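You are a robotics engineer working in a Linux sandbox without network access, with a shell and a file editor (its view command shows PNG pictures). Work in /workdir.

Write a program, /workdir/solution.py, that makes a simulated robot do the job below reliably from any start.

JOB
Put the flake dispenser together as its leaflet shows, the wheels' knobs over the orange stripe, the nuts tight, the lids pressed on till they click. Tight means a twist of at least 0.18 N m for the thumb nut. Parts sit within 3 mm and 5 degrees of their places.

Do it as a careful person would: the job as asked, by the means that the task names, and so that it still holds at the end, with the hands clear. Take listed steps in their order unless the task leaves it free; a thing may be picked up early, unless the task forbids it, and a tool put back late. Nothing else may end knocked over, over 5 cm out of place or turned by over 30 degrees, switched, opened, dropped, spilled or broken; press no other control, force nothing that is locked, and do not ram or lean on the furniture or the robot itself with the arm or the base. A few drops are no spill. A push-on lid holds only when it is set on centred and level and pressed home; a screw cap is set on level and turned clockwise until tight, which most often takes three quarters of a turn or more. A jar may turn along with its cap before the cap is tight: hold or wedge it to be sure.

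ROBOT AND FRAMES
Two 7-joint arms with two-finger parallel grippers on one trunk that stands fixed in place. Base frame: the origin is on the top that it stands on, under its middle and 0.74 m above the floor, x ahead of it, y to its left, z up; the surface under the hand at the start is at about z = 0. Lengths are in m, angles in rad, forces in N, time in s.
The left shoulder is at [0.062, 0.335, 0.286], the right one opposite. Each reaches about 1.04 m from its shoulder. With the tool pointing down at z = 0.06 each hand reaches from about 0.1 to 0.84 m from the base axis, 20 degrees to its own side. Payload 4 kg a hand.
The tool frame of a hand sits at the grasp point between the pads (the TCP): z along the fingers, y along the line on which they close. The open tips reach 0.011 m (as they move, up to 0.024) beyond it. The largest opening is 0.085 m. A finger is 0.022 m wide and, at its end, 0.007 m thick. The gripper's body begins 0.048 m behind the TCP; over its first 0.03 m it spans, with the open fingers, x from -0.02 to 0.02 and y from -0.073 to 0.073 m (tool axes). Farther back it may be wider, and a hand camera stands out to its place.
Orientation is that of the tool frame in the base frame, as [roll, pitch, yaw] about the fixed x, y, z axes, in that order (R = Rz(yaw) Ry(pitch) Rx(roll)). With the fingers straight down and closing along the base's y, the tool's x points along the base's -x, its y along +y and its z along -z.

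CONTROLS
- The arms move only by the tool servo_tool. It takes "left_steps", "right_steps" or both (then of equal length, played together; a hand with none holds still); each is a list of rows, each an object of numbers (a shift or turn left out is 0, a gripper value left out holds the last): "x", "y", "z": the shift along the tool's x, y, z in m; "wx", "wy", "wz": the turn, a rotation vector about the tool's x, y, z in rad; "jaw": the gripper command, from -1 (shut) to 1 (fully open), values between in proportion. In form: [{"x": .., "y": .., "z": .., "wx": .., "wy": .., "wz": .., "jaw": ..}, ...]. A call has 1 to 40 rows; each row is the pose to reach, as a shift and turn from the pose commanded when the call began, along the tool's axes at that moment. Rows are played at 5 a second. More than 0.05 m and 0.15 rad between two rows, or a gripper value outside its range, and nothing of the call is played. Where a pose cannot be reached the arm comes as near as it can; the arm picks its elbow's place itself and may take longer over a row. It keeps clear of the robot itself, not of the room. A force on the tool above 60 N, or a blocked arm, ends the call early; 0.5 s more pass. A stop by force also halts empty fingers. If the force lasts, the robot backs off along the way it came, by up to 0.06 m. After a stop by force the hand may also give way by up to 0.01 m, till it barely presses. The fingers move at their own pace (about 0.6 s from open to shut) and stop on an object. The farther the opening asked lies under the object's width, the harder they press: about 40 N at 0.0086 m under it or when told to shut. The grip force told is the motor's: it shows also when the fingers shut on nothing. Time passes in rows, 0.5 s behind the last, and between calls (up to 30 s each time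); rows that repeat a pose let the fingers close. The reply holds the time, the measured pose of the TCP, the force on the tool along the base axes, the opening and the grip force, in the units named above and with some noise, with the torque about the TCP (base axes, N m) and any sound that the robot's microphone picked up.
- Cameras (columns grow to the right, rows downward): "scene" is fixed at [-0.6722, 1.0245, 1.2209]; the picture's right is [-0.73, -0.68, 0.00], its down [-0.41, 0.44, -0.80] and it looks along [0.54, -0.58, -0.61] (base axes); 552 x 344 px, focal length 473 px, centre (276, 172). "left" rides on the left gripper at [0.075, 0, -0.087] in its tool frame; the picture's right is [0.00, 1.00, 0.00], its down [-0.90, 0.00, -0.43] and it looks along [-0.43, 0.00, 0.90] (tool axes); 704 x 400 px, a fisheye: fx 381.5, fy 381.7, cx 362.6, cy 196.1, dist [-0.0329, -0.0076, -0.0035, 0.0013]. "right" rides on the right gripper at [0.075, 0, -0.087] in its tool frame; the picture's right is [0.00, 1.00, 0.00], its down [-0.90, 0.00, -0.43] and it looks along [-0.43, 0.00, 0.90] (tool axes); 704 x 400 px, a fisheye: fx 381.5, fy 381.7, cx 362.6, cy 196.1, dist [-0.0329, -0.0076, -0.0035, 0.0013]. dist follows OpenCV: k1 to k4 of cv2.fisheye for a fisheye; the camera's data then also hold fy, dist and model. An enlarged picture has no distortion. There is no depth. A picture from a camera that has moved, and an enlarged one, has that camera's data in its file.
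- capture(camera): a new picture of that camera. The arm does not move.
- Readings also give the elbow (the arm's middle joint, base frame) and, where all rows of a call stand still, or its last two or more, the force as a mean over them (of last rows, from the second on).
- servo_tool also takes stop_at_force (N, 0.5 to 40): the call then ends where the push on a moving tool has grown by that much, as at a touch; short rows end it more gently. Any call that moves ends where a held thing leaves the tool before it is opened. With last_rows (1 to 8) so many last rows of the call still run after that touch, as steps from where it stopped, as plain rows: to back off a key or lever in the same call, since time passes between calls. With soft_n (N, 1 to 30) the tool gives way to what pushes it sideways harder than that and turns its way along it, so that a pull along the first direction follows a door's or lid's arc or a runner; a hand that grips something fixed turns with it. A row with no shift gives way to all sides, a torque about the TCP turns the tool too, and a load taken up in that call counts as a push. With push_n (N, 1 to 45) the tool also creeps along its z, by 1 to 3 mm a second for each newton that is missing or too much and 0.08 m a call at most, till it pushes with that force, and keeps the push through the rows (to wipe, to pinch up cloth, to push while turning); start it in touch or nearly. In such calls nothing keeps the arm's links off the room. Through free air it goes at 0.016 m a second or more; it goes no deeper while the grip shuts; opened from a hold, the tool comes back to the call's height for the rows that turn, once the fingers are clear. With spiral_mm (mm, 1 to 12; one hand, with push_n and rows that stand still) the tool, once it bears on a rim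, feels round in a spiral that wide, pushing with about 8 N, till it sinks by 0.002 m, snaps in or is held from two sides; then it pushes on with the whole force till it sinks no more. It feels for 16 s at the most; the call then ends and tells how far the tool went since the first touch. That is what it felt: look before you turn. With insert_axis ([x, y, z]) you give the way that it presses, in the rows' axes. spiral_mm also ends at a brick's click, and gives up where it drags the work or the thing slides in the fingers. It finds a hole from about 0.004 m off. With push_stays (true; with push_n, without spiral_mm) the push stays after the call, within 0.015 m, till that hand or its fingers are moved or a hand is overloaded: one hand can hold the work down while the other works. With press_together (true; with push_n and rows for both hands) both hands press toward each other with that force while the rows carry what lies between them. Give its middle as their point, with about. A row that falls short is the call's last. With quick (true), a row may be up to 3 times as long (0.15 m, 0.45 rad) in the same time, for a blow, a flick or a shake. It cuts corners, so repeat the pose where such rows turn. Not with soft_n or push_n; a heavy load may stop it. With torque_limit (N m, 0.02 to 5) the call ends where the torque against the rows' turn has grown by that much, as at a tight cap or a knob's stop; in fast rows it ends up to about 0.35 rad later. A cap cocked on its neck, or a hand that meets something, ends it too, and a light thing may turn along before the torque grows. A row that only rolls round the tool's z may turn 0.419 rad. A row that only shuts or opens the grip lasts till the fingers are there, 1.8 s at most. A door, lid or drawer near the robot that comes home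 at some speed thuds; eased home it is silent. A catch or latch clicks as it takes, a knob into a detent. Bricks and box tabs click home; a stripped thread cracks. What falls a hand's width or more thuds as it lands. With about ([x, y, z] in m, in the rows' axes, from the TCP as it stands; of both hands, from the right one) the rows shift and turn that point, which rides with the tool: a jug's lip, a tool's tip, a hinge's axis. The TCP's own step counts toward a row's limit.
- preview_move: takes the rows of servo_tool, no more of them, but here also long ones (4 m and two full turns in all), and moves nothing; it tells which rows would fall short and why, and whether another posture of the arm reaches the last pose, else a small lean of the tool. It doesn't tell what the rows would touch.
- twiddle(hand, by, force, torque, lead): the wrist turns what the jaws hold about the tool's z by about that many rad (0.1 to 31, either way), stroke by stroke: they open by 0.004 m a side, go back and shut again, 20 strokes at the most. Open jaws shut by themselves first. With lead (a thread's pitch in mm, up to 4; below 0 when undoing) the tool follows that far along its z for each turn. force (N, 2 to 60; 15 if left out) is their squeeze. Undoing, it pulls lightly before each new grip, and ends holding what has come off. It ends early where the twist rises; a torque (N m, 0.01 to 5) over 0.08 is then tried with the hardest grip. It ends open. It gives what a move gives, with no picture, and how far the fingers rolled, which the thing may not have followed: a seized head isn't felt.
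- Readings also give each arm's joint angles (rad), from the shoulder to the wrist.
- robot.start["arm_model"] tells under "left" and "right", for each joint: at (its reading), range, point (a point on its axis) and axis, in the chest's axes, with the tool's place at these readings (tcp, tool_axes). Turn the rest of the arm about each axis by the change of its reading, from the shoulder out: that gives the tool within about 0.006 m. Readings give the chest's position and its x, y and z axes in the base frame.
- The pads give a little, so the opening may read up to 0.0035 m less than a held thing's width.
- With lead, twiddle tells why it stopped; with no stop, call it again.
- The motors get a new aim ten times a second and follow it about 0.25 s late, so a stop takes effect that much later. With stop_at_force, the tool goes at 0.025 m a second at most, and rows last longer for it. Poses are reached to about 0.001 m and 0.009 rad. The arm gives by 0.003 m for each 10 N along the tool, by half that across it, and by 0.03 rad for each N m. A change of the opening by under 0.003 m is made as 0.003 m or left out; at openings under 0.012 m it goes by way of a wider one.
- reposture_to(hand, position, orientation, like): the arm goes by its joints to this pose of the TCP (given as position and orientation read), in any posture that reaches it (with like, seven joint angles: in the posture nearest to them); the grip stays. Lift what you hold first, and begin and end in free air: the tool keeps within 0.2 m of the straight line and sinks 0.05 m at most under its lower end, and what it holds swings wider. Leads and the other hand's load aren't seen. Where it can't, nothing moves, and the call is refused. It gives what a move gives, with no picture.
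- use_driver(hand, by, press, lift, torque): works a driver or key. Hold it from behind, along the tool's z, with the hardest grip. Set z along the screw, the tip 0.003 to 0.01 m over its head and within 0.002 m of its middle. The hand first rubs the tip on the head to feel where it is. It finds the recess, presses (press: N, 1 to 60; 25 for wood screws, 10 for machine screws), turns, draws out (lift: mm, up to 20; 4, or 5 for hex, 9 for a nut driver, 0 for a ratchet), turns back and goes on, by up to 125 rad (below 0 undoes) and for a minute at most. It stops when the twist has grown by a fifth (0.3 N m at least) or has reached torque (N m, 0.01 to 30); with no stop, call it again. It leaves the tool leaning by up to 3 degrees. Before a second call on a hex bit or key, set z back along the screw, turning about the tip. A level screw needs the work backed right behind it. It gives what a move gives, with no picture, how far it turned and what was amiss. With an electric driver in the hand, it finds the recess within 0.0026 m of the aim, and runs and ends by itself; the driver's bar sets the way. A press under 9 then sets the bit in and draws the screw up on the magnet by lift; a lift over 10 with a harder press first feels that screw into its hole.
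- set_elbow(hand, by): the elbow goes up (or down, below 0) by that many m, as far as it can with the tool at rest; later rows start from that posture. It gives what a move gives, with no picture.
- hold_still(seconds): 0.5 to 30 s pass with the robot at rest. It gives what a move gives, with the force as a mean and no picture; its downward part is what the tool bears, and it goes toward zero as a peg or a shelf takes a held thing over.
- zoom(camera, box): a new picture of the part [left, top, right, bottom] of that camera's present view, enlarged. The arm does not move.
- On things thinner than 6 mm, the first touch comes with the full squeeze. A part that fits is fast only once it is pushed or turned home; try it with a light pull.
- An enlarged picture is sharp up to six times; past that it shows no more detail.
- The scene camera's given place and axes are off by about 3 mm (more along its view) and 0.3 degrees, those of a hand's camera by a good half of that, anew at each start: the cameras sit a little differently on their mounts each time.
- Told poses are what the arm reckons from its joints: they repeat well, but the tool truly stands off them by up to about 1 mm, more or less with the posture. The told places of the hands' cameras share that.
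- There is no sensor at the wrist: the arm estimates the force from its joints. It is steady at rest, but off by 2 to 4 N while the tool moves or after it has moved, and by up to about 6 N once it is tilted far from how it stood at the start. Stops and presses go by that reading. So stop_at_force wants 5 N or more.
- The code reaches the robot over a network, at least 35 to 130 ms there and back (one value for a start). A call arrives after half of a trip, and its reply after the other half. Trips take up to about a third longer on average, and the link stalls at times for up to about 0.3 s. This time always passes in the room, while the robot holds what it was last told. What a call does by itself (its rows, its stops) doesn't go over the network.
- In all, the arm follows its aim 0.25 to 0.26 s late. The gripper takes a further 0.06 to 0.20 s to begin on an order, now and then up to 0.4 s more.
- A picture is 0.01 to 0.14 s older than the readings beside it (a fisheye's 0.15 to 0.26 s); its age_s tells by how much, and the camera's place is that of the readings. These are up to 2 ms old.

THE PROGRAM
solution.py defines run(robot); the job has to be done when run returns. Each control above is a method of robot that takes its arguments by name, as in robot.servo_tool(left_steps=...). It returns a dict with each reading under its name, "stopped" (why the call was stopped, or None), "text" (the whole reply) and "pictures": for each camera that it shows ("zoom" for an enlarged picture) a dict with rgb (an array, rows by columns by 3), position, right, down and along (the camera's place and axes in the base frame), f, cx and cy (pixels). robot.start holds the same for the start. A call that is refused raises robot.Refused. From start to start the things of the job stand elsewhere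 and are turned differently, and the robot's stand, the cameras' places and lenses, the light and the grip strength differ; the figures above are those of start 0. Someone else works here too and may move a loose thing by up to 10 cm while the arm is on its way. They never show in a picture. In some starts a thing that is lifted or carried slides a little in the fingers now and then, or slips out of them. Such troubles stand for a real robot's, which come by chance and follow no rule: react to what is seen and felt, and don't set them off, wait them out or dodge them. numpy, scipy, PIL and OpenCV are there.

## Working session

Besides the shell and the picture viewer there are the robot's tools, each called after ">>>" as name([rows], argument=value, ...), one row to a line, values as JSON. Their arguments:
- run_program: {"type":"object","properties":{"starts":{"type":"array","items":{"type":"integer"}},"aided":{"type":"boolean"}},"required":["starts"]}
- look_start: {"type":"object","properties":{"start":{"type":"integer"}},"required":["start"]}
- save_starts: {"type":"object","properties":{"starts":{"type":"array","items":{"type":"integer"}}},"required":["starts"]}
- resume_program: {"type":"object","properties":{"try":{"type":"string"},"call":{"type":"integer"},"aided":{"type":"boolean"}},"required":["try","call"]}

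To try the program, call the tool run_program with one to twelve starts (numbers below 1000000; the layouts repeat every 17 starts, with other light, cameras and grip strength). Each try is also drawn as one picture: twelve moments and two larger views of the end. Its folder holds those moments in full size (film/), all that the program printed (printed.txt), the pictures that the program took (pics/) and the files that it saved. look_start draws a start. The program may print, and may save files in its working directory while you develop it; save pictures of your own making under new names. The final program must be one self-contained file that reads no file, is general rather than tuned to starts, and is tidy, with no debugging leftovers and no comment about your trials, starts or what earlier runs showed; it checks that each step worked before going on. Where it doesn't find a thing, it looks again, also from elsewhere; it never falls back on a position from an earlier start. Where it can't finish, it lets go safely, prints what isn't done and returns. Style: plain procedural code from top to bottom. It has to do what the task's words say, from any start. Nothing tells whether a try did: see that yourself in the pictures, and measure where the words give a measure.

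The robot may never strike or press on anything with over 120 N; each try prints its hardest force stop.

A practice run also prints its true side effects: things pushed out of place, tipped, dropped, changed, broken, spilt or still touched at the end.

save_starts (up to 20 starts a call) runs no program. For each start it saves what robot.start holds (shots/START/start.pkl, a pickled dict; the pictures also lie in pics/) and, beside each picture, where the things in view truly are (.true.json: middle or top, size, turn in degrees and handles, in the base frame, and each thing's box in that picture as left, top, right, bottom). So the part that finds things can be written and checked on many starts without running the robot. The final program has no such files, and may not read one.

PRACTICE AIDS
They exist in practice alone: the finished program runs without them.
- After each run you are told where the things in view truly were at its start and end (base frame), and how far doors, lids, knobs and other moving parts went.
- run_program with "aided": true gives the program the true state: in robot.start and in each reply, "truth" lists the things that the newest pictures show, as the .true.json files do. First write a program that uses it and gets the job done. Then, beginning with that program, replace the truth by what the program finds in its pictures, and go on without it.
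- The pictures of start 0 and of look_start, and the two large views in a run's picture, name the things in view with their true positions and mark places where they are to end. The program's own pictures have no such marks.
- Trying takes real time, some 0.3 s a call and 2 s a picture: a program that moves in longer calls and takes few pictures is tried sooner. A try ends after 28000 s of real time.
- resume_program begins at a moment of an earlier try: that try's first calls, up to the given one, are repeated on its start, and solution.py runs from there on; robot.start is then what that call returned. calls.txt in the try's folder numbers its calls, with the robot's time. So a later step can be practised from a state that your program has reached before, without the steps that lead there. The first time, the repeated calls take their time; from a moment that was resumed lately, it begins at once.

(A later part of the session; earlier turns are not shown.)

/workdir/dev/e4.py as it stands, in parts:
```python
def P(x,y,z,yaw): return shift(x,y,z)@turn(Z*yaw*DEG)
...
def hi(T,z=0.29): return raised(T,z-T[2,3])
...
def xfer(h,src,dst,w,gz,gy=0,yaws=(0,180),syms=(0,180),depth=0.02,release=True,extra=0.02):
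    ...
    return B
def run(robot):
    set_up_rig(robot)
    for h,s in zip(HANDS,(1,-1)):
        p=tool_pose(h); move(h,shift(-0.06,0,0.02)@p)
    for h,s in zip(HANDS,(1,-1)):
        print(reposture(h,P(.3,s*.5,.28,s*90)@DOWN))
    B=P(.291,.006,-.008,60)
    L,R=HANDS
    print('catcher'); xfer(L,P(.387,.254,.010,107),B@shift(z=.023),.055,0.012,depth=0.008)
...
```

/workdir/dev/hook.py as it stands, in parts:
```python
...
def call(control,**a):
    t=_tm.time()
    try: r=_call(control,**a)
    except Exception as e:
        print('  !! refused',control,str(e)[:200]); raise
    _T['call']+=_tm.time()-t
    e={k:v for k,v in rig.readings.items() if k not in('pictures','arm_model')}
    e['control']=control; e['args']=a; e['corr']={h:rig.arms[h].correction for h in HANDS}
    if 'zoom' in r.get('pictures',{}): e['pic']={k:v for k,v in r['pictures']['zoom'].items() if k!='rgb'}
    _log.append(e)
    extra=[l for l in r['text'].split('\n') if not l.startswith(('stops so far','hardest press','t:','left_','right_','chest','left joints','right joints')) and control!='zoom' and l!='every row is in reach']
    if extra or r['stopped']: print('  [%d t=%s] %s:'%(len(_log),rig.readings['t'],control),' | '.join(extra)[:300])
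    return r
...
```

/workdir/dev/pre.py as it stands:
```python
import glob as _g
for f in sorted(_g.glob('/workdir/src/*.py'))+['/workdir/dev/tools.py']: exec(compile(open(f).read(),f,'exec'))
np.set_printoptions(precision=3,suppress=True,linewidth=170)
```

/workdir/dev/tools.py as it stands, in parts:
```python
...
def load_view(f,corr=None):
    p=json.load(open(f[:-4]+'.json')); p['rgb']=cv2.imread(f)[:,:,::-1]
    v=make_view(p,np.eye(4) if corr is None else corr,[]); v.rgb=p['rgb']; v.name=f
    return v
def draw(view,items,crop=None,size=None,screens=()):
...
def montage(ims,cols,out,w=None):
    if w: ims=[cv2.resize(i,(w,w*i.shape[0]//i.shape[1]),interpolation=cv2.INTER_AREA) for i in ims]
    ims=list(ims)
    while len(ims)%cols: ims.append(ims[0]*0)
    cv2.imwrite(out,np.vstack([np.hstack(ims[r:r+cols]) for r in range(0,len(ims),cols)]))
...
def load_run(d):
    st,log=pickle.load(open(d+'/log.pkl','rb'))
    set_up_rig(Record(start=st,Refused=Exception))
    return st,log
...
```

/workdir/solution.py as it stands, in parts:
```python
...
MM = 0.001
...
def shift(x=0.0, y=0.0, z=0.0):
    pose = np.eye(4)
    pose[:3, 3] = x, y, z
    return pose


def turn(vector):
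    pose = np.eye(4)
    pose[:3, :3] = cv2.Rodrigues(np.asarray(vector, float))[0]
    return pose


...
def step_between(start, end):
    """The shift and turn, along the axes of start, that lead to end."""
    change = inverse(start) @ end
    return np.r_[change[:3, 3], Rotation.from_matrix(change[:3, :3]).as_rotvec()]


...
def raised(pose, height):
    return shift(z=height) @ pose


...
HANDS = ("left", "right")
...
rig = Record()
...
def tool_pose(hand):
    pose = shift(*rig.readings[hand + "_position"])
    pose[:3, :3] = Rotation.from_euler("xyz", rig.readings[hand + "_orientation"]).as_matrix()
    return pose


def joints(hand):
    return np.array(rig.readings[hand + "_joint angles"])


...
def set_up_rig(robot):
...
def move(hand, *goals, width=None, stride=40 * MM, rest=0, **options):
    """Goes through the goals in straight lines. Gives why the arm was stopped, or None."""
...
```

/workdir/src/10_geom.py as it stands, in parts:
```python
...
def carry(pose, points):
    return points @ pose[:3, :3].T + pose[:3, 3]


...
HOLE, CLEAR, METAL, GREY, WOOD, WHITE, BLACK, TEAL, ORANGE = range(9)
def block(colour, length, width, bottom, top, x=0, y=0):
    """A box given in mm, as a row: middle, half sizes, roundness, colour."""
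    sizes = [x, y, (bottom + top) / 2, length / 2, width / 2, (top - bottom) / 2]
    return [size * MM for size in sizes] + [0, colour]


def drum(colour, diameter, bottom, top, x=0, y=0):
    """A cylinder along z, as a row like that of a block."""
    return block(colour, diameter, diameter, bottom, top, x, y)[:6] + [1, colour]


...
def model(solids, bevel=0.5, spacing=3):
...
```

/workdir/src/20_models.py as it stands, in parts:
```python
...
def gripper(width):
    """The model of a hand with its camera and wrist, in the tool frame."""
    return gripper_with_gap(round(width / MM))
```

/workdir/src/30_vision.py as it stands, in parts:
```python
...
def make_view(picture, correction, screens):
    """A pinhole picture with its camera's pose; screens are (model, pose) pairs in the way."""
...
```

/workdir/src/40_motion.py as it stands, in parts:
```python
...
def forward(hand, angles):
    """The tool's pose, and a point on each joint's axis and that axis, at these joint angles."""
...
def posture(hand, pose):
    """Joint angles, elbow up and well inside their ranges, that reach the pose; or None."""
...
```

View /workdir/runs/008_start3/film.png

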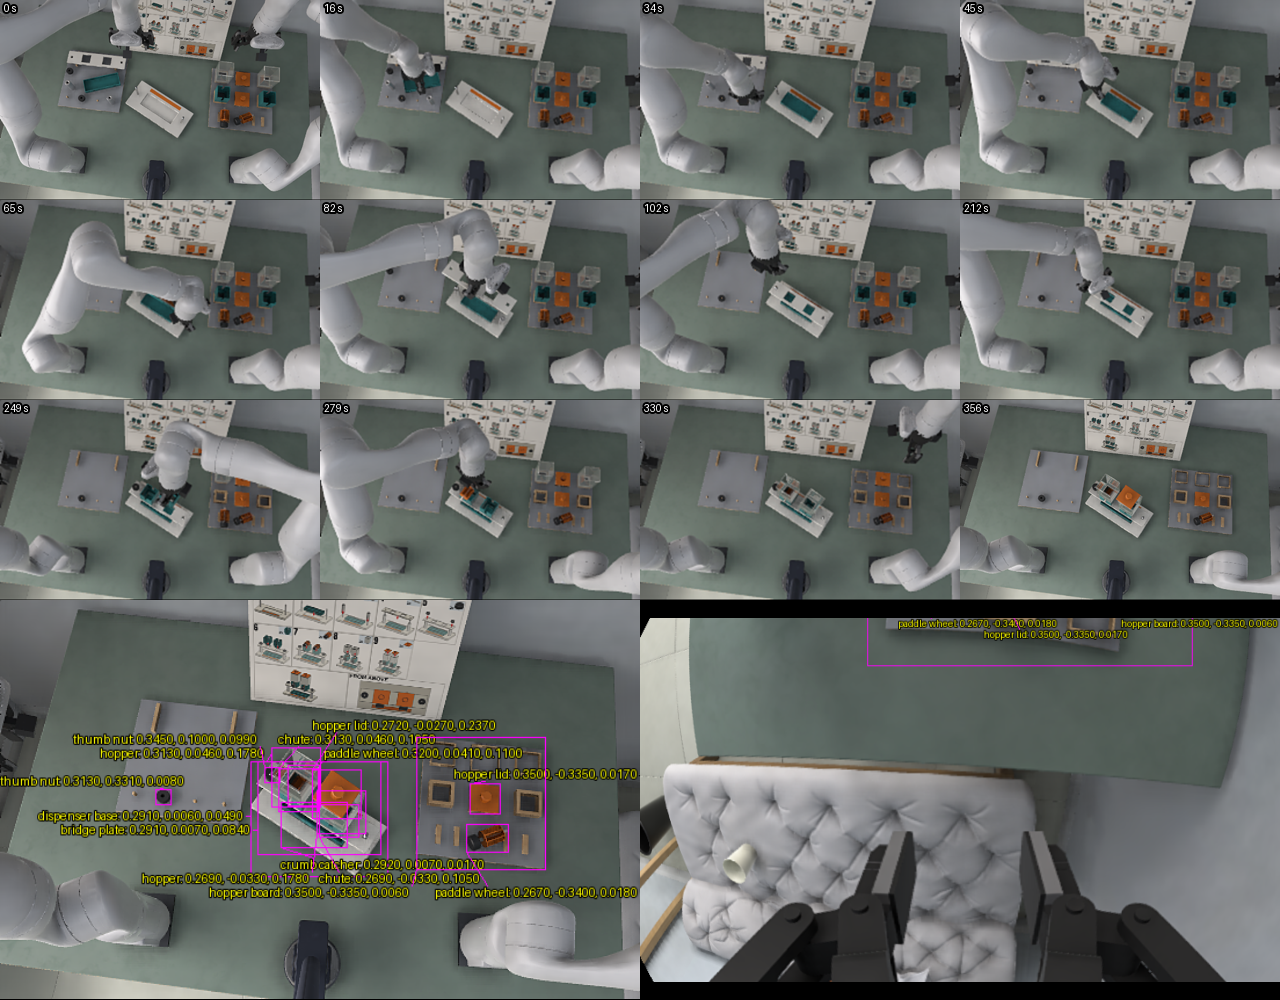

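```bash
cd /workdir
sed -n 1,8p runs/008_start3/calls.txt | cut -c1-200; sed -n 43,46p runs/008_start3/calls.txt | cut -c1-200
python3 - <<'EOF'
s=open('/workdir/dev/e4.py').read()
head=s[:s.index('def run(robot)')]
import pickle,numpy as np
st=pickle.load(open('/workdir/shots/3/start.pkl','rb'))
for p in st['pictures'].values(): p['rgb']=np.zeros((400,704,0),np.uint8)
import base64
head+="import pickle,base64\nST=pickle.loads(base64.b64decode(%r))\n"%base64.b64encode(pickle.dumps(st))
head+='''
def resume(robot):
    print(list(robot.start))
    set_up_rig(Record(start=ST)); rig.robot=robot; rig.readings.update(robot.start)
    for h in HANDS: rig.arms[h].aim=tool_pose(h)
B=P(.291,.006,-.008,60)
L,R=HANDS
'''
open('/workdir/dev/e4head.py','w').write(head)
EOF
cat > dev/e5.py <<'EOF'
def run(robot):
    resume(robot)
    call('twiddle',hand=L,by=25,force=20,torque=0.3,lead=1.25); st(L,'twiddled'); print(joints(L))
    call('twiddle',hand=L,by=3,force=20,torque=0.3,lead=1.25); st(L,'twiddled'); print(joints(L))
    rig.arms[L].aim=tool_pose(L); move(L,hi(rig.arms[L].aim))
    T0=raised(rig.arms[L].aim,-0.08); move(L,T0)
    for ax in (0,1):
        out=[]
        for d in [0,.5,1,1.5,2,2.5,3,2.5,2,1.5,1,.5,0,0,.5,0,.5,0]:
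            v=np.zeros(3); v[ax]=d*MM
            move(L,shift(*v)@T0); print(ax,d,(tool_pose(L)-T0)[:3,3]*1000,step_between(T0,tool_pose(L))[3:]*1000,np.round(joints(L)*1000))
    T=xfer(L,P(.313,.331,.008,0),B@shift(-.108,0,.104),.028,0.019,yaws=range(0,360,30),syms=range(0,360,30),depth=0.019,release=False)
    if T is None: return
    arm=rig.arms[L]
    def roll(by,**o):
        n=int(abs(by)/0.41)+1
        r=call('servo_tool',left_steps=[{'wz':by*(i+1)/n} for i in range(n)],**o)
        arm.aim=tool_pose(L) if r['stopped'] else arm.aim@turn(Z*by)
        return r['stopped']
    for k in range(9):
        s=roll(2.8-joints(L)[6],torque_limit=0.25); st(L,'rolled'); print(joints(L))
        move(L,arm.aim,width=0.038)
        if s: break
        roll(-5.6); move(L,raised(arm.aim,-1.1*MM)); move(L,arm.aim,width=0.026); st(L,'  shut')
    call('twiddle',hand=L,by=5,force=20,torque=0.3,lead=1.25); st(L,'twiddled'); print(joints(L))
    rig.arms[L].aim=tool_pose(L); move(L,hi(rig.arms[L].aim))
EOF
cat src/*.py dev/e4head.py dev/e5.py dev/hook.py > solution.py
```

```text
1 1.0 s servo_tool
2 2.0 s servo_tool
3 4.8 s reposture_to
4 9.7 s reposture_to
5 12.9 s servo_tool
6 15.7 s servo_tool
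7 17.4 s servo_tool
8 21.1 s servo_tool
43 153.8 s twiddle
44 211.7 s twiddle
45 213.4 s servo_tool
46 216.7 s servo_tool
```

>>> resume_program(try="008_start3", call=44)

```text
start 3: the program ran to its end; ended at 326 s after 40 calls; force stops 0; side effects: none; picture: runs/009_start3/film.png
truly, at the start (base frame, m): dispenser base middle [0.291, 0.006, 0.049], turned 60.0 degrees; crumb catcher middle [0.387, 0.254, 0.01], turned 107.0 degrees; bridge plate middle [0.486, 0.288, 0.018], turned -93.0 degrees; pillar middle [0.359, 0.378, 0.035], turned -170.0 degrees; chute middle [0.356, -0.245, 0.037], turned -93.0 degrees; paddle wheel middle [0.268, -0.26, 0.018], turned -93.0 degrees; hopper middle [0.446, -0.251, 0.05], turned -93.0 degrees; pillar middle [0.306, 0.203, 0.035], turned -93.0 degrees; chute middle [0.345, -0.425, 0.037], turned -93.0 degrees; paddle wheel middle [0.267, -0.34, 0.018], turned -156.0 degrees; hopper middle [0.435, -0.43, 0.05], turned -93.0 degrees; thumb nut middle [0.313, 0.331, 0.008], turned -93.0 degrees; hopper lid middle [0.351, -0.335, 0.017], turned -93.0 degrees; thumb nut middle [0.431, 0.399, 0.008], turned -62.0 degrees; hopper lid middle [0.44, -0.34, 0.017], turned -93.0 degrees; hopper board middle [0.351, -0.335, 0.006], turned -93.0 degrees
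truly, at the end (base frame, m): dispenser base middle [0.291, 0.006, 0.049], turned 60.0 degrees; crumb catcher middle [0.291, 0.007, 0.017], turned 60.0 degrees; bridge plate middle [0.29, 0.006, 0.084], turned -120.0 degrees; pillar middle [0.237, -0.087, 0.045], turned 145.0 degrees; chute middle [0.356, -0.245, 0.037], turned -93.0 degrees; paddle wheel middle [0.268, -0.26, 0.018], turned -93.0 degrees; hopper middle [0.446, -0.251, 0.05], turned -93.0 degrees; pillar middle [0.344, 0.1, 0.045], turned -153.0 degrees; chute middle [0.345, -0.425, 0.037], turned -93.0 degrees; paddle wheel middle [0.267, -0.34, 0.018], turned -156.0 degrees; hopper middle [0.435, -0.43, 0.05], turned -93.0 degrees; thumb nut middle [0.313, 0.331, 0.008], turned -93.0 degrees; hopper lid middle [0.351, -0.335, 0.017], turned -93.0 degrees; thumb nut middle [0.344, 0.1, 0.096], turned -113.0 degrees; hopper lid middle [0.44, -0.34, 0.017], turned -93.0 degrees; pillar board middle [0.401, 0.293, 0.003], turned -93.0 degrees
```

```bash
cd /workdir && grep -v '^$' runs/009_start3/printed.txt | cut -c1-330
```

```text
['stopped', 'text', 't', 'left_position', 'left_orientation', 'left_force', 'left_mean force', 'left_torque', 'left_grip_width', 'left_grasp_force', 'left_joint angles', 'left_elbow', 'right_position', 'right_orientation', 'right_force', 'right_mean force', 'right_torque', 'right_grip_width', 'right_grasp_force', 'right_joint an
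  [1 t=280.9] twiddle: fingers rolled: 13.544 | strokes: 7 | stopped: the twist at the wrist rose to the torque asked for
twiddled [344.7  99.9 114.7] F [ 1.5 -1.2 -0.4] T [ 0.17  0.3  -0.23] w 41.9 t 280.9
[ 0.07  0.59 -0.86  2.01  0.59  0.83  1.47]
  [2 t=292.4] twiddle: fingers rolled: 0.017 | strokes: 2 | stopped: the twist at the wrist rose to the torque asked for
twiddled [344.8 100.1 114.5] F [-1.  -1.4  0.5] T [ 0.31 -0.11  0.07] w 41.2 t 292.4
[ 0.06  0.59 -0.87  2.02  0.6   0.82  1.49]
0 0 [-0.6  0.1  0.4] [ 1.   -1.   -0.01] [  -77.   440. -1021.  1871.   408.  1077.  1663.]
0 0.5 [0.5 0.1 0.5] [ 1.   -1.   -0.01] [  -77.   443. -1021.  1869.   410.  1079.  1665.]
0 1 [0.4 0.1 0.5] [ 1.   -1.   -0.01] [  -77.   443. -1021.  1869.   410.  1079.  1663.]
0 1.5 [1.5 0.2 0.5] [ 1.   -1.   -0.01] [  -77.   445. -1019.  1868.   410.  1079.  1665.]
0 2 [2.2 0.2 0.6] [ 1.   -1.   -0.01] [  -77.   445. -1019.  1864.   412.  1080.  1667.]
0 2.5 [2.1 0.2 0.4] [ 1.   -1.   -0.01] [  -77.   445. -1019.  1866.   412.  1080.  1667.]
0 3 [3.4 0.5 0.3] [ 1.   -1.   -0.01] [  -77.   447. -1018.  1862.   414.  1080.  1669.]
0 2.5 [2.2 0.1 0.2] [ 1.   -1.   -0.01] [  -77.   447. -1019.  1866.   412.  1079.  1667.]
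0 2 [2.3 0.1 0.3] [ 1.   -1.   -0.01] [  -77.   445. -1019.  1866.   412.  1080.  1667.]
0 1.5 [1.2 0.2 0.2] [ 1.   -1.   -0.01] [  -77.   445. -1019.  1868.   410.  1079.  1665.]
0 1 [1.3 0.2 0.3] [ 1.   -1.   -0.01] [  -77.   445. -1019.  1868.   410.  1079.  1665.]
0 0.5 [ 0.4 -0.   0.2] [ 1.   -1.   -0.01] [  -77.   443. -1021.  1869.   410.  1077.  1663.]
0 0 [ 0.5 -0.   0.3] [ 1.   -1.   -0.01] [  -77.   443. -1021.  1869.   410.  1077.  1663.]
0 0 [ 0.5 -0.   0.2] [ 1.   -1.   -0.01] [  -77.   443. -1021.  1869.   410.  1077.  1663.]
0 0.5 [ 0.5 -0.   0.2] [ 1.   -1.   -0.01] [  -77.   443. -1021.  1869.   410.  1077.  1663.]
0 0 [ 0.5 -0.   0.2] [ 1.   -1.   -0.01] [  -77.   443. -1021.  1869.   410.  1077.  1663.]
0 0.5 [ 0.5 -0.   0.2] [ 1.   -1.   -0.01] [  -77.   443. -1021.  1869.   410.  1077.  1663.]
0 0 [ 0.5 -0.   0.2] [ 1.   -1.   -0.01] [  -77.   443. -1021.  1869.   410.  1077.  1663.]
1 0 [ 0.5 -0.   0.2] [ 1.   -1.   -0.01] [  -77.   443. -1021.  1869.   410.  1077.  1663.]
1 0.5 [ 0.5 -0.   0.2] [ 1.   -1.   -0.01] [  -77.   443. -1021.  1869.   410.  1077.  1663.]
1 1 [0.2 1.  0.1] [ 1.   -1.   -0.01] [  -80.   442. -1021.  1873.   408.  1077.  1667.]
1 1.5 [0.3 1.  0.1] [ 1.   -1.   -0.01] [  -80.   442. -1021.  1871.   408.  1077.  1667.]
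1 2 [0.3 1.9 0.4] [ 1.   -1.   -0.01] [  -84.   440. -1023.  1874.   408.  1075.  1669.]
1 2.5 [0.3 1.9 0.4] [ 1.   -1.   -0.01] [  -84.   440. -1023.  1874.   408.  1075.  1669.]
1 3 [0.1 3.1 0.2] [ 1.   -1.   -0.01] [  -87.   438. -1023.  1876.   407.  1073.  1670.]
1 2.5 [0.1 3.1 0.2] [ 1.   -1.   -0.01] [  -87.   438. -1023.  1876.   407.  1075.  1670.]
1 2 [0.2 2.1 0. ] [ 1.   -1.   -0.01] [  -84.   440. -1021.  1874.   408.  1075.  1669.]
1 1.5 [0.2 2.2 0. ] [ 1.   -1.   -0.01] [  -84.   440. -1023.  1874.   408.  1075.  1669.]
1 1 [0.3 1.  0.2] [ 1.   -1.   -0.01] [  -80.   442. -1021.  1873.   408.  1075.  1665.]
1 0.5 [0.2 1.1 0.1] [ 1.   -1.   -0.01] [  -80.   442. -1021.  1873.   408.  1075.  1665.]
1 0 [ 0.1 -0.3  0. ] [ 1.   -1.   -0.01] [  -77.   443. -1019.  1869.   410.  1077.  1663.]
1 0 [ 0.1 -0.2 -0.1] [ 1.   -1.   -0.01] [  -77.   443. -1019.  1871.   410.  1077.  1663.]
1 0.5 [ 0.1 -0.2 -0.1] [ 1.   -1.   -0.01] [  -77.   443. -1019.  1871.   410.  1077.  1663.]
1 0 [ 0.1 -0.2 -0.1] [ 1.   -1.   -0.01] [  -77.   443. -1019.  1871.   410.  1077.  1663.]
1 0.5 [ 0.1 -0.2 -0.1] [ 1.   -1.   -0.01] [  -77.   443. -1019.  1871.   410.  1077.  1663.]
1 0 [ 0.1 -0.2 -0.1] [ 1.   -1.   -0.01] [  -77.   443. -1019.  1871.   410.  1077.  1663.]
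no way
real 123 s, in calls 123 s, sim 325.7
```

```bash
cd /workdir && cat > /tmp/b.py <<'EOF'
exec(open('dev/pre.py').read())
st,log=load_run('runs/008_start3')
for n,e in enumerate(log):
    if e['control']!='servo_tool' or n%2: continue
    h='left' if 'left_steps' in e['args'] else 'right'
    rig.readings=e; q=posture(h,tool_pose(h))
    print(n+1,h[0],np.round(tool_pose(h)[:3,3],2),np.round(joints(h),2),None if q is None else np.round(q[[5,6]],2),np.round(e[h+'_elbow'],2), None if q is None else np.round(forward(h,q)[1][3],2))
EOF
python3 /tmp/b.py
```

```text
1 l [0.39 0.11 0.26] [ 0.14  0.31 -0.6   1.7   0.19  1.19  2.35] [1.17 2.54] [0.18 0.32 0.69] [0.15 0.28 0.69]
5 l [0.39 0.25 0.29] [-0.11  0.11 -0.36  1.81  0.04  1.23  1.01] [1.23 1.06] [0.1  0.34 0.7 ] [0.1  0.33 0.7 ]
7 l [0.39 0.25 0.02] [ 0.09  0.62 -0.18  2.22  0.32  0.33  0.74] [0.31 1.06] [0.3  0.31 0.63] [0.3  0.28 0.63]
9 l [0.29 0.01 0.04] [ 0.63  0.69 -0.46  2.    0.55  0.57  0.63] [0.5  1.15] [0.28 0.18 0.61] [0.21 0.13 0.63]
11 l [0.29 0.01 0.03] [ 0.64  0.71 -0.44  2.    0.56  0.55  0.62] [0.47 1.15] [0.28 0.17 0.61] [0.21 0.13 0.62]
13 l [0.31 0.2  0.29] [ 0.14 -0.04 -0.32  1.95 -0.02  1.23 -0.45] [ 1.22 -0.47] [0.04 0.34 0.71] [0.05 0.34 0.71]
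15 l [0.3  0.2  0.06] [ 0.31  0.45 -0.2   2.38  0.25  0.34 -0.74] [ 0.33 -0.46] [0.23 0.28 0.67] [0.22 0.26 0.67]
17 l [0.34 0.1  0.17] [ 0.32  0.35 -0.45  1.96  0.2   0.87  0.17] [0.86 0.37] [0.2  0.29 0.68] [0.16 0.25 0.69]
19 l [0.35 0.1  0.07] [ 0.43  0.55 -0.34  2.08  0.34  0.56  0.04] [0.53 0.37] [0.26 0.24 0.65] [0.23 0.2  0.65]
21 l [0.36 0.38 0.29] [-0.22  0.01 -0.05  1.9  -0.    1.22  0.17] [1.22 0.17] [0.06 0.34 0.71] [0.06 0.34 0.71]
23 l [0.36 0.38 0.06] [-0.19  0.46 -0.03  2.31  0.03  0.37  0.13] [0.36 0.17] [0.24 0.37 0.66] [0.24 0.37 0.66]
25 l [ 0.24 -0.09  0.17] [ 0.81  0.54 -0.54  1.68  0.32  1.   -0.41] [ 0.97 -0.12] [0.21 0.18 0.65] [0.14 0.16 0.66]
27 l [ 0.24 -0.09  0.07] [ 0.88  0.7  -0.44  1.8   0.42  0.74 -0.5 ] [ 0.68 -0.12] [0.24 0.13 0.61] [0.16 0.1  0.62]
29 l [0.48 0.29 0.29] [-0.31  0.35 -0.57  1.54  0.19  1.3   1.34] [1.28 1.53] [0.19 0.38 0.68] [0.18 0.32 0.69]
31 l [0.48 0.29 0.03] [-0.15  0.74 -0.36  1.91  0.46  0.57  1.11] [0.53 1.52] [0.34 0.38 0.6 ] [0.33 0.31 0.61]
33 l [0.29 0.01 0.13] [ 0.47  0.55 -0.68  1.92  0.46  0.83  0.7 ] [0.76 1.14] [0.26 0.24 0.65] [0.17 0.19 0.67]
35 l [0.29 0.01 0.09] [ 0.52  0.61 -0.62  1.96  0.52  0.74  0.64] [0.66 1.13] [0.27 0.22 0.63] [0.18 0.17 0.65]
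37 l [0.43 0.4  0.29] [-0.32  0.19 -0.14  1.71  0.02  1.25  0.16] [1.25 0.19] [0.13 0.36 0.7 ] [0.14 0.35 0.7 ]
39 l [0.43 0.4  0.03] [-0.26  0.64 -0.1   2.09  0.14  0.41  0.06] [0.41 0.2 ] [0.3  0.4  0.62] [0.3  0.38 0.62]
41 l [0.34 0.1  0.14] [ 0.32  0.41 -0.46  2.01  0.26  0.77 -0.42] [ 0.75 -0.16] [0.22 0.28 0.67] [0.18 0.24 0.68]
45 l [0.34 0.1  0.29] [-0.07  0.3  -0.97  1.7   0.26  1.29  1.59] [1.26 1.87] [0.18 0.35 0.69] [0.12 0.29 0.7 ]
47 r [ 0.34 -0.44  0.29] [-0.56  0.02 -0.2   1.9   0.    1.23 -0.87] [ 1.22 -0.86] [ 0.06 -0.34  0.71] [ 0.06 -0.34  0.71]
49 r [ 0.34 -0.42  0.07] [-0.46  0.44 -0.17  2.3   0.18  0.42 -1.49] [ 0.41 -1.3 ] [ 0.22 -0.42  0.67] [ 0.23 -0.39  0.67]
51 r [ 0.38 -0.05  0.28] [ 0.11  0.43 -0.84  1.54  0.29  1.32 -0.47] [ 1.28 -0.15] [ 0.23 -0.32  0.67] [ 0.16 -0.25  0.69]
53 r [0.31 0.04 0.14] [ 0.46  0.68 -0.82  1.72  0.58  1.   -0.44] [0.88 0.08] [ 0.3  -0.22  0.62] [ 0.18 -0.16  0.65]
55 r [0.31 0.04 0.29] [ 0.4   0.52 -0.93  1.44  0.42  1.39 -0.3 ] [1.32 0.07] [ 0.25 -0.26  0.65] [ 0.15 -0.21  0.68]
57 r [ 0.36 -0.25  0.07] [-0.28  0.58 -0.76  2.28  0.84  0.56  0.37] [0.38 1.2 ] [ 0.28 -0.4   0.64] [ 0.23 -0.29  0.67]
59 r [ 0.27 -0.03  0.29] [ 0.14  0.31 -1.06  1.72  0.28  1.28 -0.22] [1.24 0.09] [ 0.18 -0.32  0.69] [ 0.1  -0.28  0.7 ]
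61 r [ 0.27 -0.03  0.13] [ 0.34  0.53 -0.86  2.02  0.55  0.84 -0.46] [0.73 0.09] [ 0.26 -0.27  0.65] [ 0.15 -0.21  0.68]
63 r [ 0.27 -0.03  0.29] [ 0.14  0.3  -1.06  1.73  0.28  1.27 -0.21] [1.24 0.09] [ 0.18 -0.32  0.69] [ 0.1  -0.28  0.7 ]
65 l [ 0.36 -0.14  0.29] [ 0.65  0.74 -0.8   1.02  0.5   1.56  1.63] [1.48 1.94] [0.29 0.17 0.6 ] [0.2  0.13 0.63]
67 l [ 0.23 -0.26  0.03] [ 0.98  1.11 -0.7   1.16  0.7   1.11  1.5 ] [0.98 1.92] [0.27 0.02 0.48] [ 0.16 -0.01  0.52]
69 l [ 0.34 -0.05  0.29] [ 0.66  0.44 -0.43  1.39  0.18  1.35  0.11] [1.34 0.27] [0.2  0.23 0.67] [0.16 0.2  0.67]
71 l [0.34 0.03 0.18] [ 0.62  0.41 -0.27  1.81  0.13  0.94 -0.41] [ 0.93 -0.28] [0.2  0.24 0.67] [0.17 0.22 0.67]
73 l [0.34 0.03 0.17] [ 0.62  0.42 -0.27  1.82  0.13  0.91 -0.42] [ 0.9  -0.28] [0.2  0.24 0.67] [0.18 0.21 0.67]
75 l [0.3  0.5  0.29] [-0.45 -0.02  0.17  1.93  0.01  1.22  2.19] [1.22 2.19] [0.05 0.33 0.71] [0.05 0.33 0.71]
77 r [ 0.43 -0.43  0.29] [-0.71  0.26 -0.57  1.66  0.15  1.27 -1.52] [ 1.26 -1.37] [ 0.14 -0.4   0.69] [ 0.14 -0.36  0.7 ]
79 r [ 0.43 -0.43  0.09] [-0.56  0.56 -0.42  2.    0.37  0.66 -1.72] [ 0.62 -1.37] [ 0.24 -0.45  0.64] [ 0.26 -0.39  0.65]
81 r [0.31 0.05 0.29] [ 0.3   0.63 -1.21  1.44  0.59  1.46 -0.45] [1.31 0.07] [ 0.3  -0.27  0.63] [ 0.15 -0.21  0.68]
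83 r [0.31 0.05 0.22] [ 0.31  0.7  -1.15  1.6   0.66  1.28 -0.52] [1.09 0.07] [ 0.32 -0.26  0.61] [ 0.16 -0.19  0.67]
85 r [0.31 0.05 0.29] [ 0.3   0.63 -1.2   1.44  0.59  1.47 -0.45] [1.32 0.07] [ 0.29 -0.27  0.63] [ 0.15 -0.21  0.68]
87 r [ 0.45 -0.25  0.09] [-0.55  0.96 -1.27  1.96  1.06  1.12  0.32] [0.64 1.32] [ 0.35 -0.52  0.53] [ 0.27 -0.29  0.65]
89 r [ 0.27 -0.03  0.29] [ 0.02  0.44 -1.33  1.71  0.44  1.34 -0.38] [1.25 0.1 ] [ 0.23 -0.34  0.67] [ 0.1  -0.28  0.7 ]
91 r [ 0.27 -0.03  0.22] [ 0.09  0.51 -1.24  1.86  0.53  1.17 -0.47] [1.03 0.09] [ 0.26 -0.32  0.66] [ 0.12 -0.26  0.7 ]
93 r [ 0.27 -0.03  0.29] [ 0.02  0.44 -1.33  1.72  0.43  1.34 -0.37] [1.24 0.11] [ 0.23 -0.34  0.67] [ 0.1  -0.28  0.7 ]
95 r [ 0.44 -0.34  0.04] [-0.77  1.06 -1.23  2.04  1.21  1.07  0.43] [0.47 1.56] [ 0.32 -0.59  0.5 ] [ 0.3  -0.34  0.63]
97 r [ 0.27 -0.03  0.29] [ 0.02  0.42 -1.31  1.72  0.42  1.33 -0.37] [1.24 0.1 ] [ 0.23 -0.34  0.67] [ 0.1  -0.28  0.7 ]
99 r [ 0.27 -0.03  0.27] [ 0.04  0.44 -1.28  1.77  0.44  1.27 -0.39] [1.17 0.1 ] [ 0.23 -0.33  0.67] [ 0.11 -0.27  0.7 ]
101 r [ 0.27 -0.03  0.27] [ 0.03  0.43 -1.28  1.78  0.44  1.25 -0.38] [1.15 0.1 ] [ 0.23 -0.33  0.67] [ 0.11 -0.28  0.7 ]
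103 r [ 0.27 -0.03  0.27] [ 0.03  0.42 -1.29  1.79  0.45  1.22 -0.39] [1.12 0.09] [ 0.23 -0.34  0.67] [ 0.1  -0.28  0.7 ]
105 r [ 0.27 -0.03  0.28] [ 0.04  0.43 -1.28  1.74  0.42  1.3  -0.36] [1.21 0.1 ] [ 0.23 -0.33  0.67] [ 0.11 -0.28  0.7 ]
```

```bash
cd /workdir
cat > /tmp/b.py <<'EOF'
exec(open('dev/pre.py').read())
b,data=pickle.load(open('runs/006_start6/data.pkl','rb'))
print([(d['tag'],d['hand']) for d in data][:30]); print({k:v for k,v in data[0].items() if k!='pic'})
ims=[]
pole=model([drum(BLACK,60,0,600),block(BLACK,100,100,0,10)]+[drum(WHITE,94,0,335,x=60,y=s*333) for s in (-1,1)],spacing=15)
for s in (0,2,5,6,7,11):
    v=load_view(f'shots/{s}/pics/000_scene.png')
    ims.append(draw(v,[(pole,np.eye(4))],crop=([0.05,0,0.35],0.5),size=600))
montage(ims,3,'v/a.png')
EOF
python3 /tmp/b.py
```

```text
[('cal', 'left'), ('cal', 'left'), ('cal', 'left'), ('cal', 'left'), ('cal', 'left'), ('cal', 'left'), ('cal', 'left'), ('fing', 'left'), ('fing', 'left'), ('fing', 'left'), ('fing', 'left'), ('cal', 'right'), ('cal', 'right'), ('cal', 'right'), ('cal', 'right'), ('cal', 'right'), ('cal', 'right'), ('cal', 'right'), ('fing', 'right'), ('fing', 'right'), ('fing', 'right'), ('fing', 'right'), ('grip', 'left'), ('grip', 'left'), ('grip', 'left')]
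{'tag': 'cal', 'hand': 'left', 'tool': {'left': array([[-0.985,  0.001, -0.172,  0.341],
       [ 0.   ,  1.   ,  0.004,  0.055],
       [ 0.172,  0.004, -0.985,  0.328],
       [ 0.   ,  0.   ,  0.   ,  1.   ]]), 'right': array([[ 0.03 ,  1.   , -0.002,  0.3  ],
       [ 1.   , -0.03 ,  0.   , -0.45 ],
       [-0.   , -0.002, -1.   ,  0.33 ],
       [ 0.   ,  0.   ,  0.   ,  1.   ]])}, 'open': {'left': 0.0853, 'right': 0.0853}}
```

View /workdir/v/a.png

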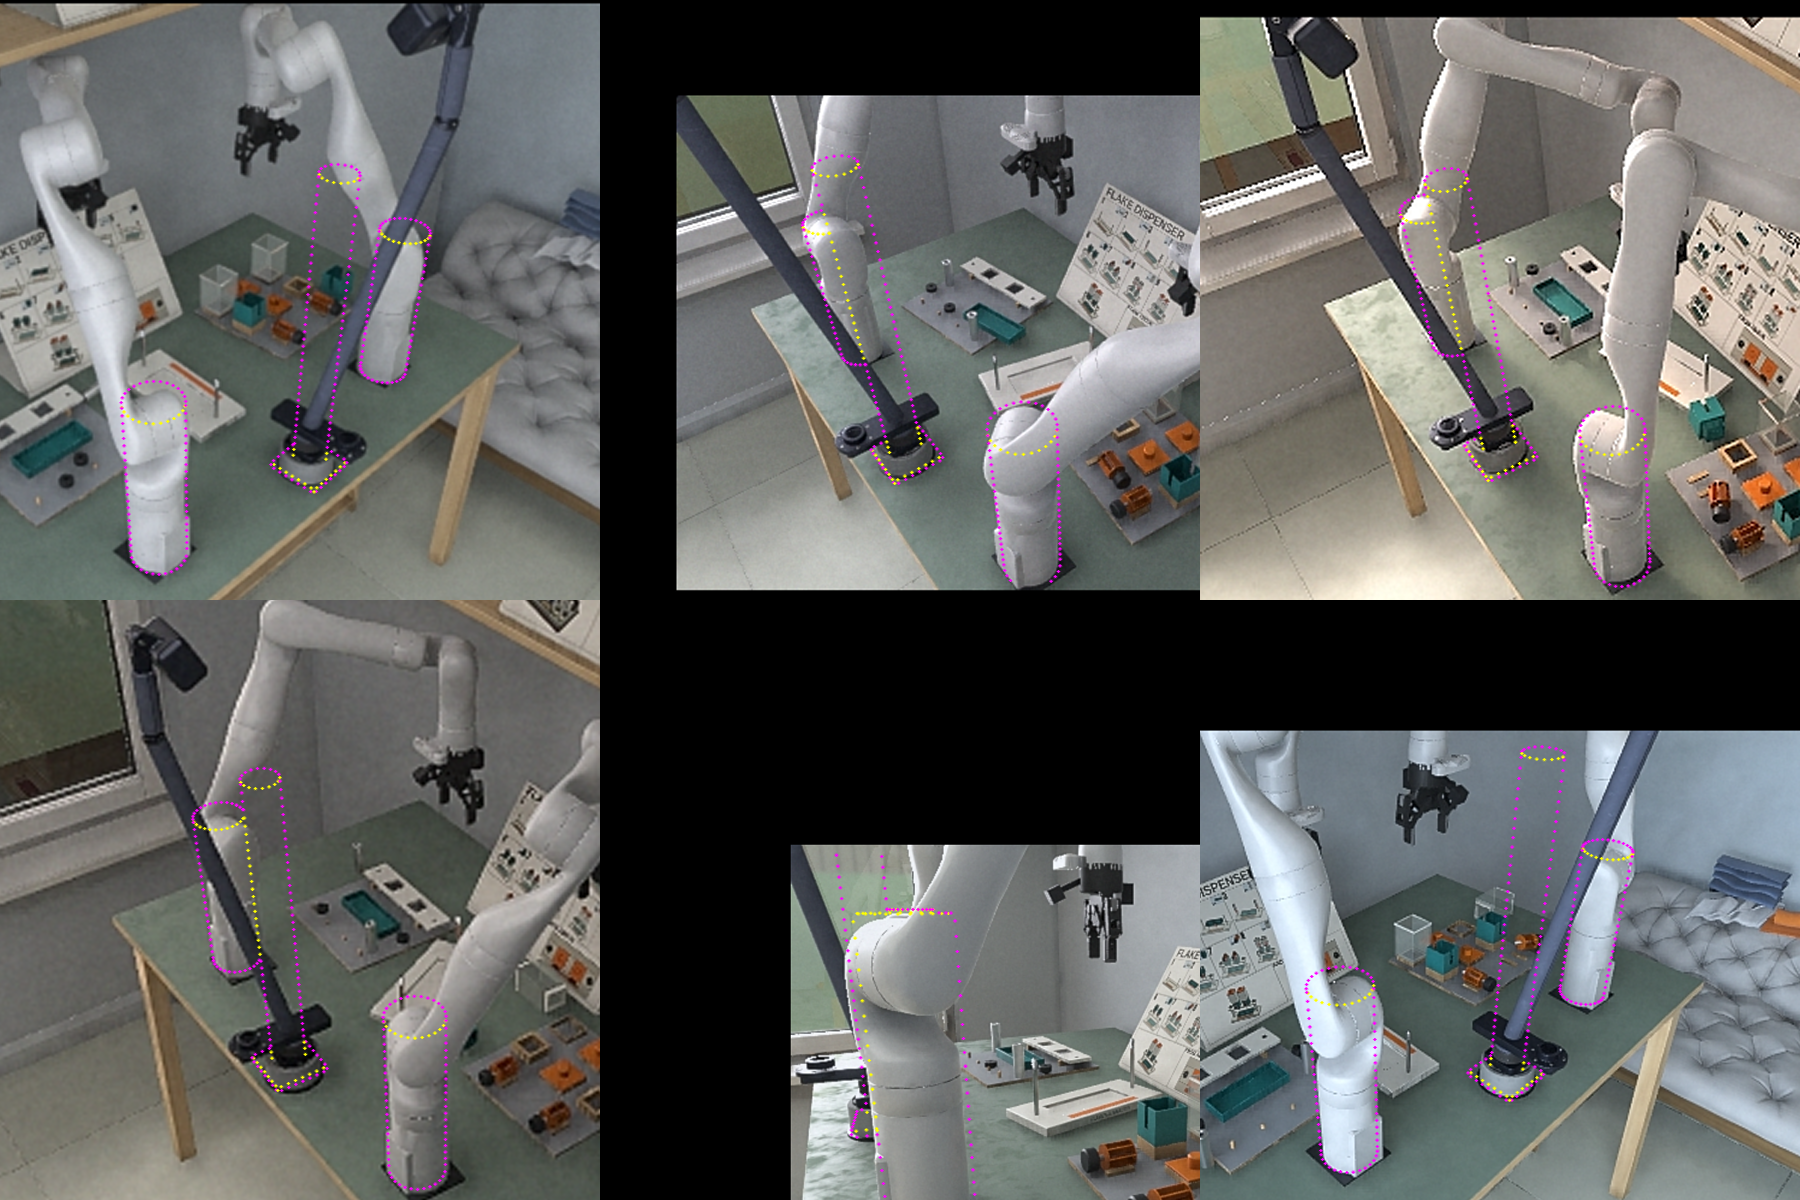

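```bash
cd /workdir && cat > /tmp/b.py <<'EOF'
exec(open('dev/pre.py').read())
b,data=pickle.load(open('runs/006_start6/data.pkl','rb'))
ims=[]
for d in [d for d in data if d['tag']=='fing'][:4]+[d for d in data if d['tag']=='grip'][:1]:
    v=make_view(d['pic'],np.eye(4),[]); v.rgb=d['pic']['rgb']; h=d['hand']
    g=model(gripper(d['open'][h]).solids[6:].tolist(),spacing=2)
    print(d['open'][h]); ims.append(draw(v,[(g,d['tool'][h])]))
st=pickle.load(open('shots/7/start.pkl','rb')); set_up_rig(Record(start=st))
v=load_view('shots/7/pics/000_scene.png')
ims.append(draw(v,[(model(gripper(.085).solids.tolist(),spacing=4),tool_pose('left'))],crop=(carry(tool_pose('left'),-0.1*Z),0.15),size=704))
montage(ims,3,'v/a.png',560)
EOF
python3 /tmp/b.py
```

```text
0.0853
0.0428
0.0
0.0853
0.0853
```

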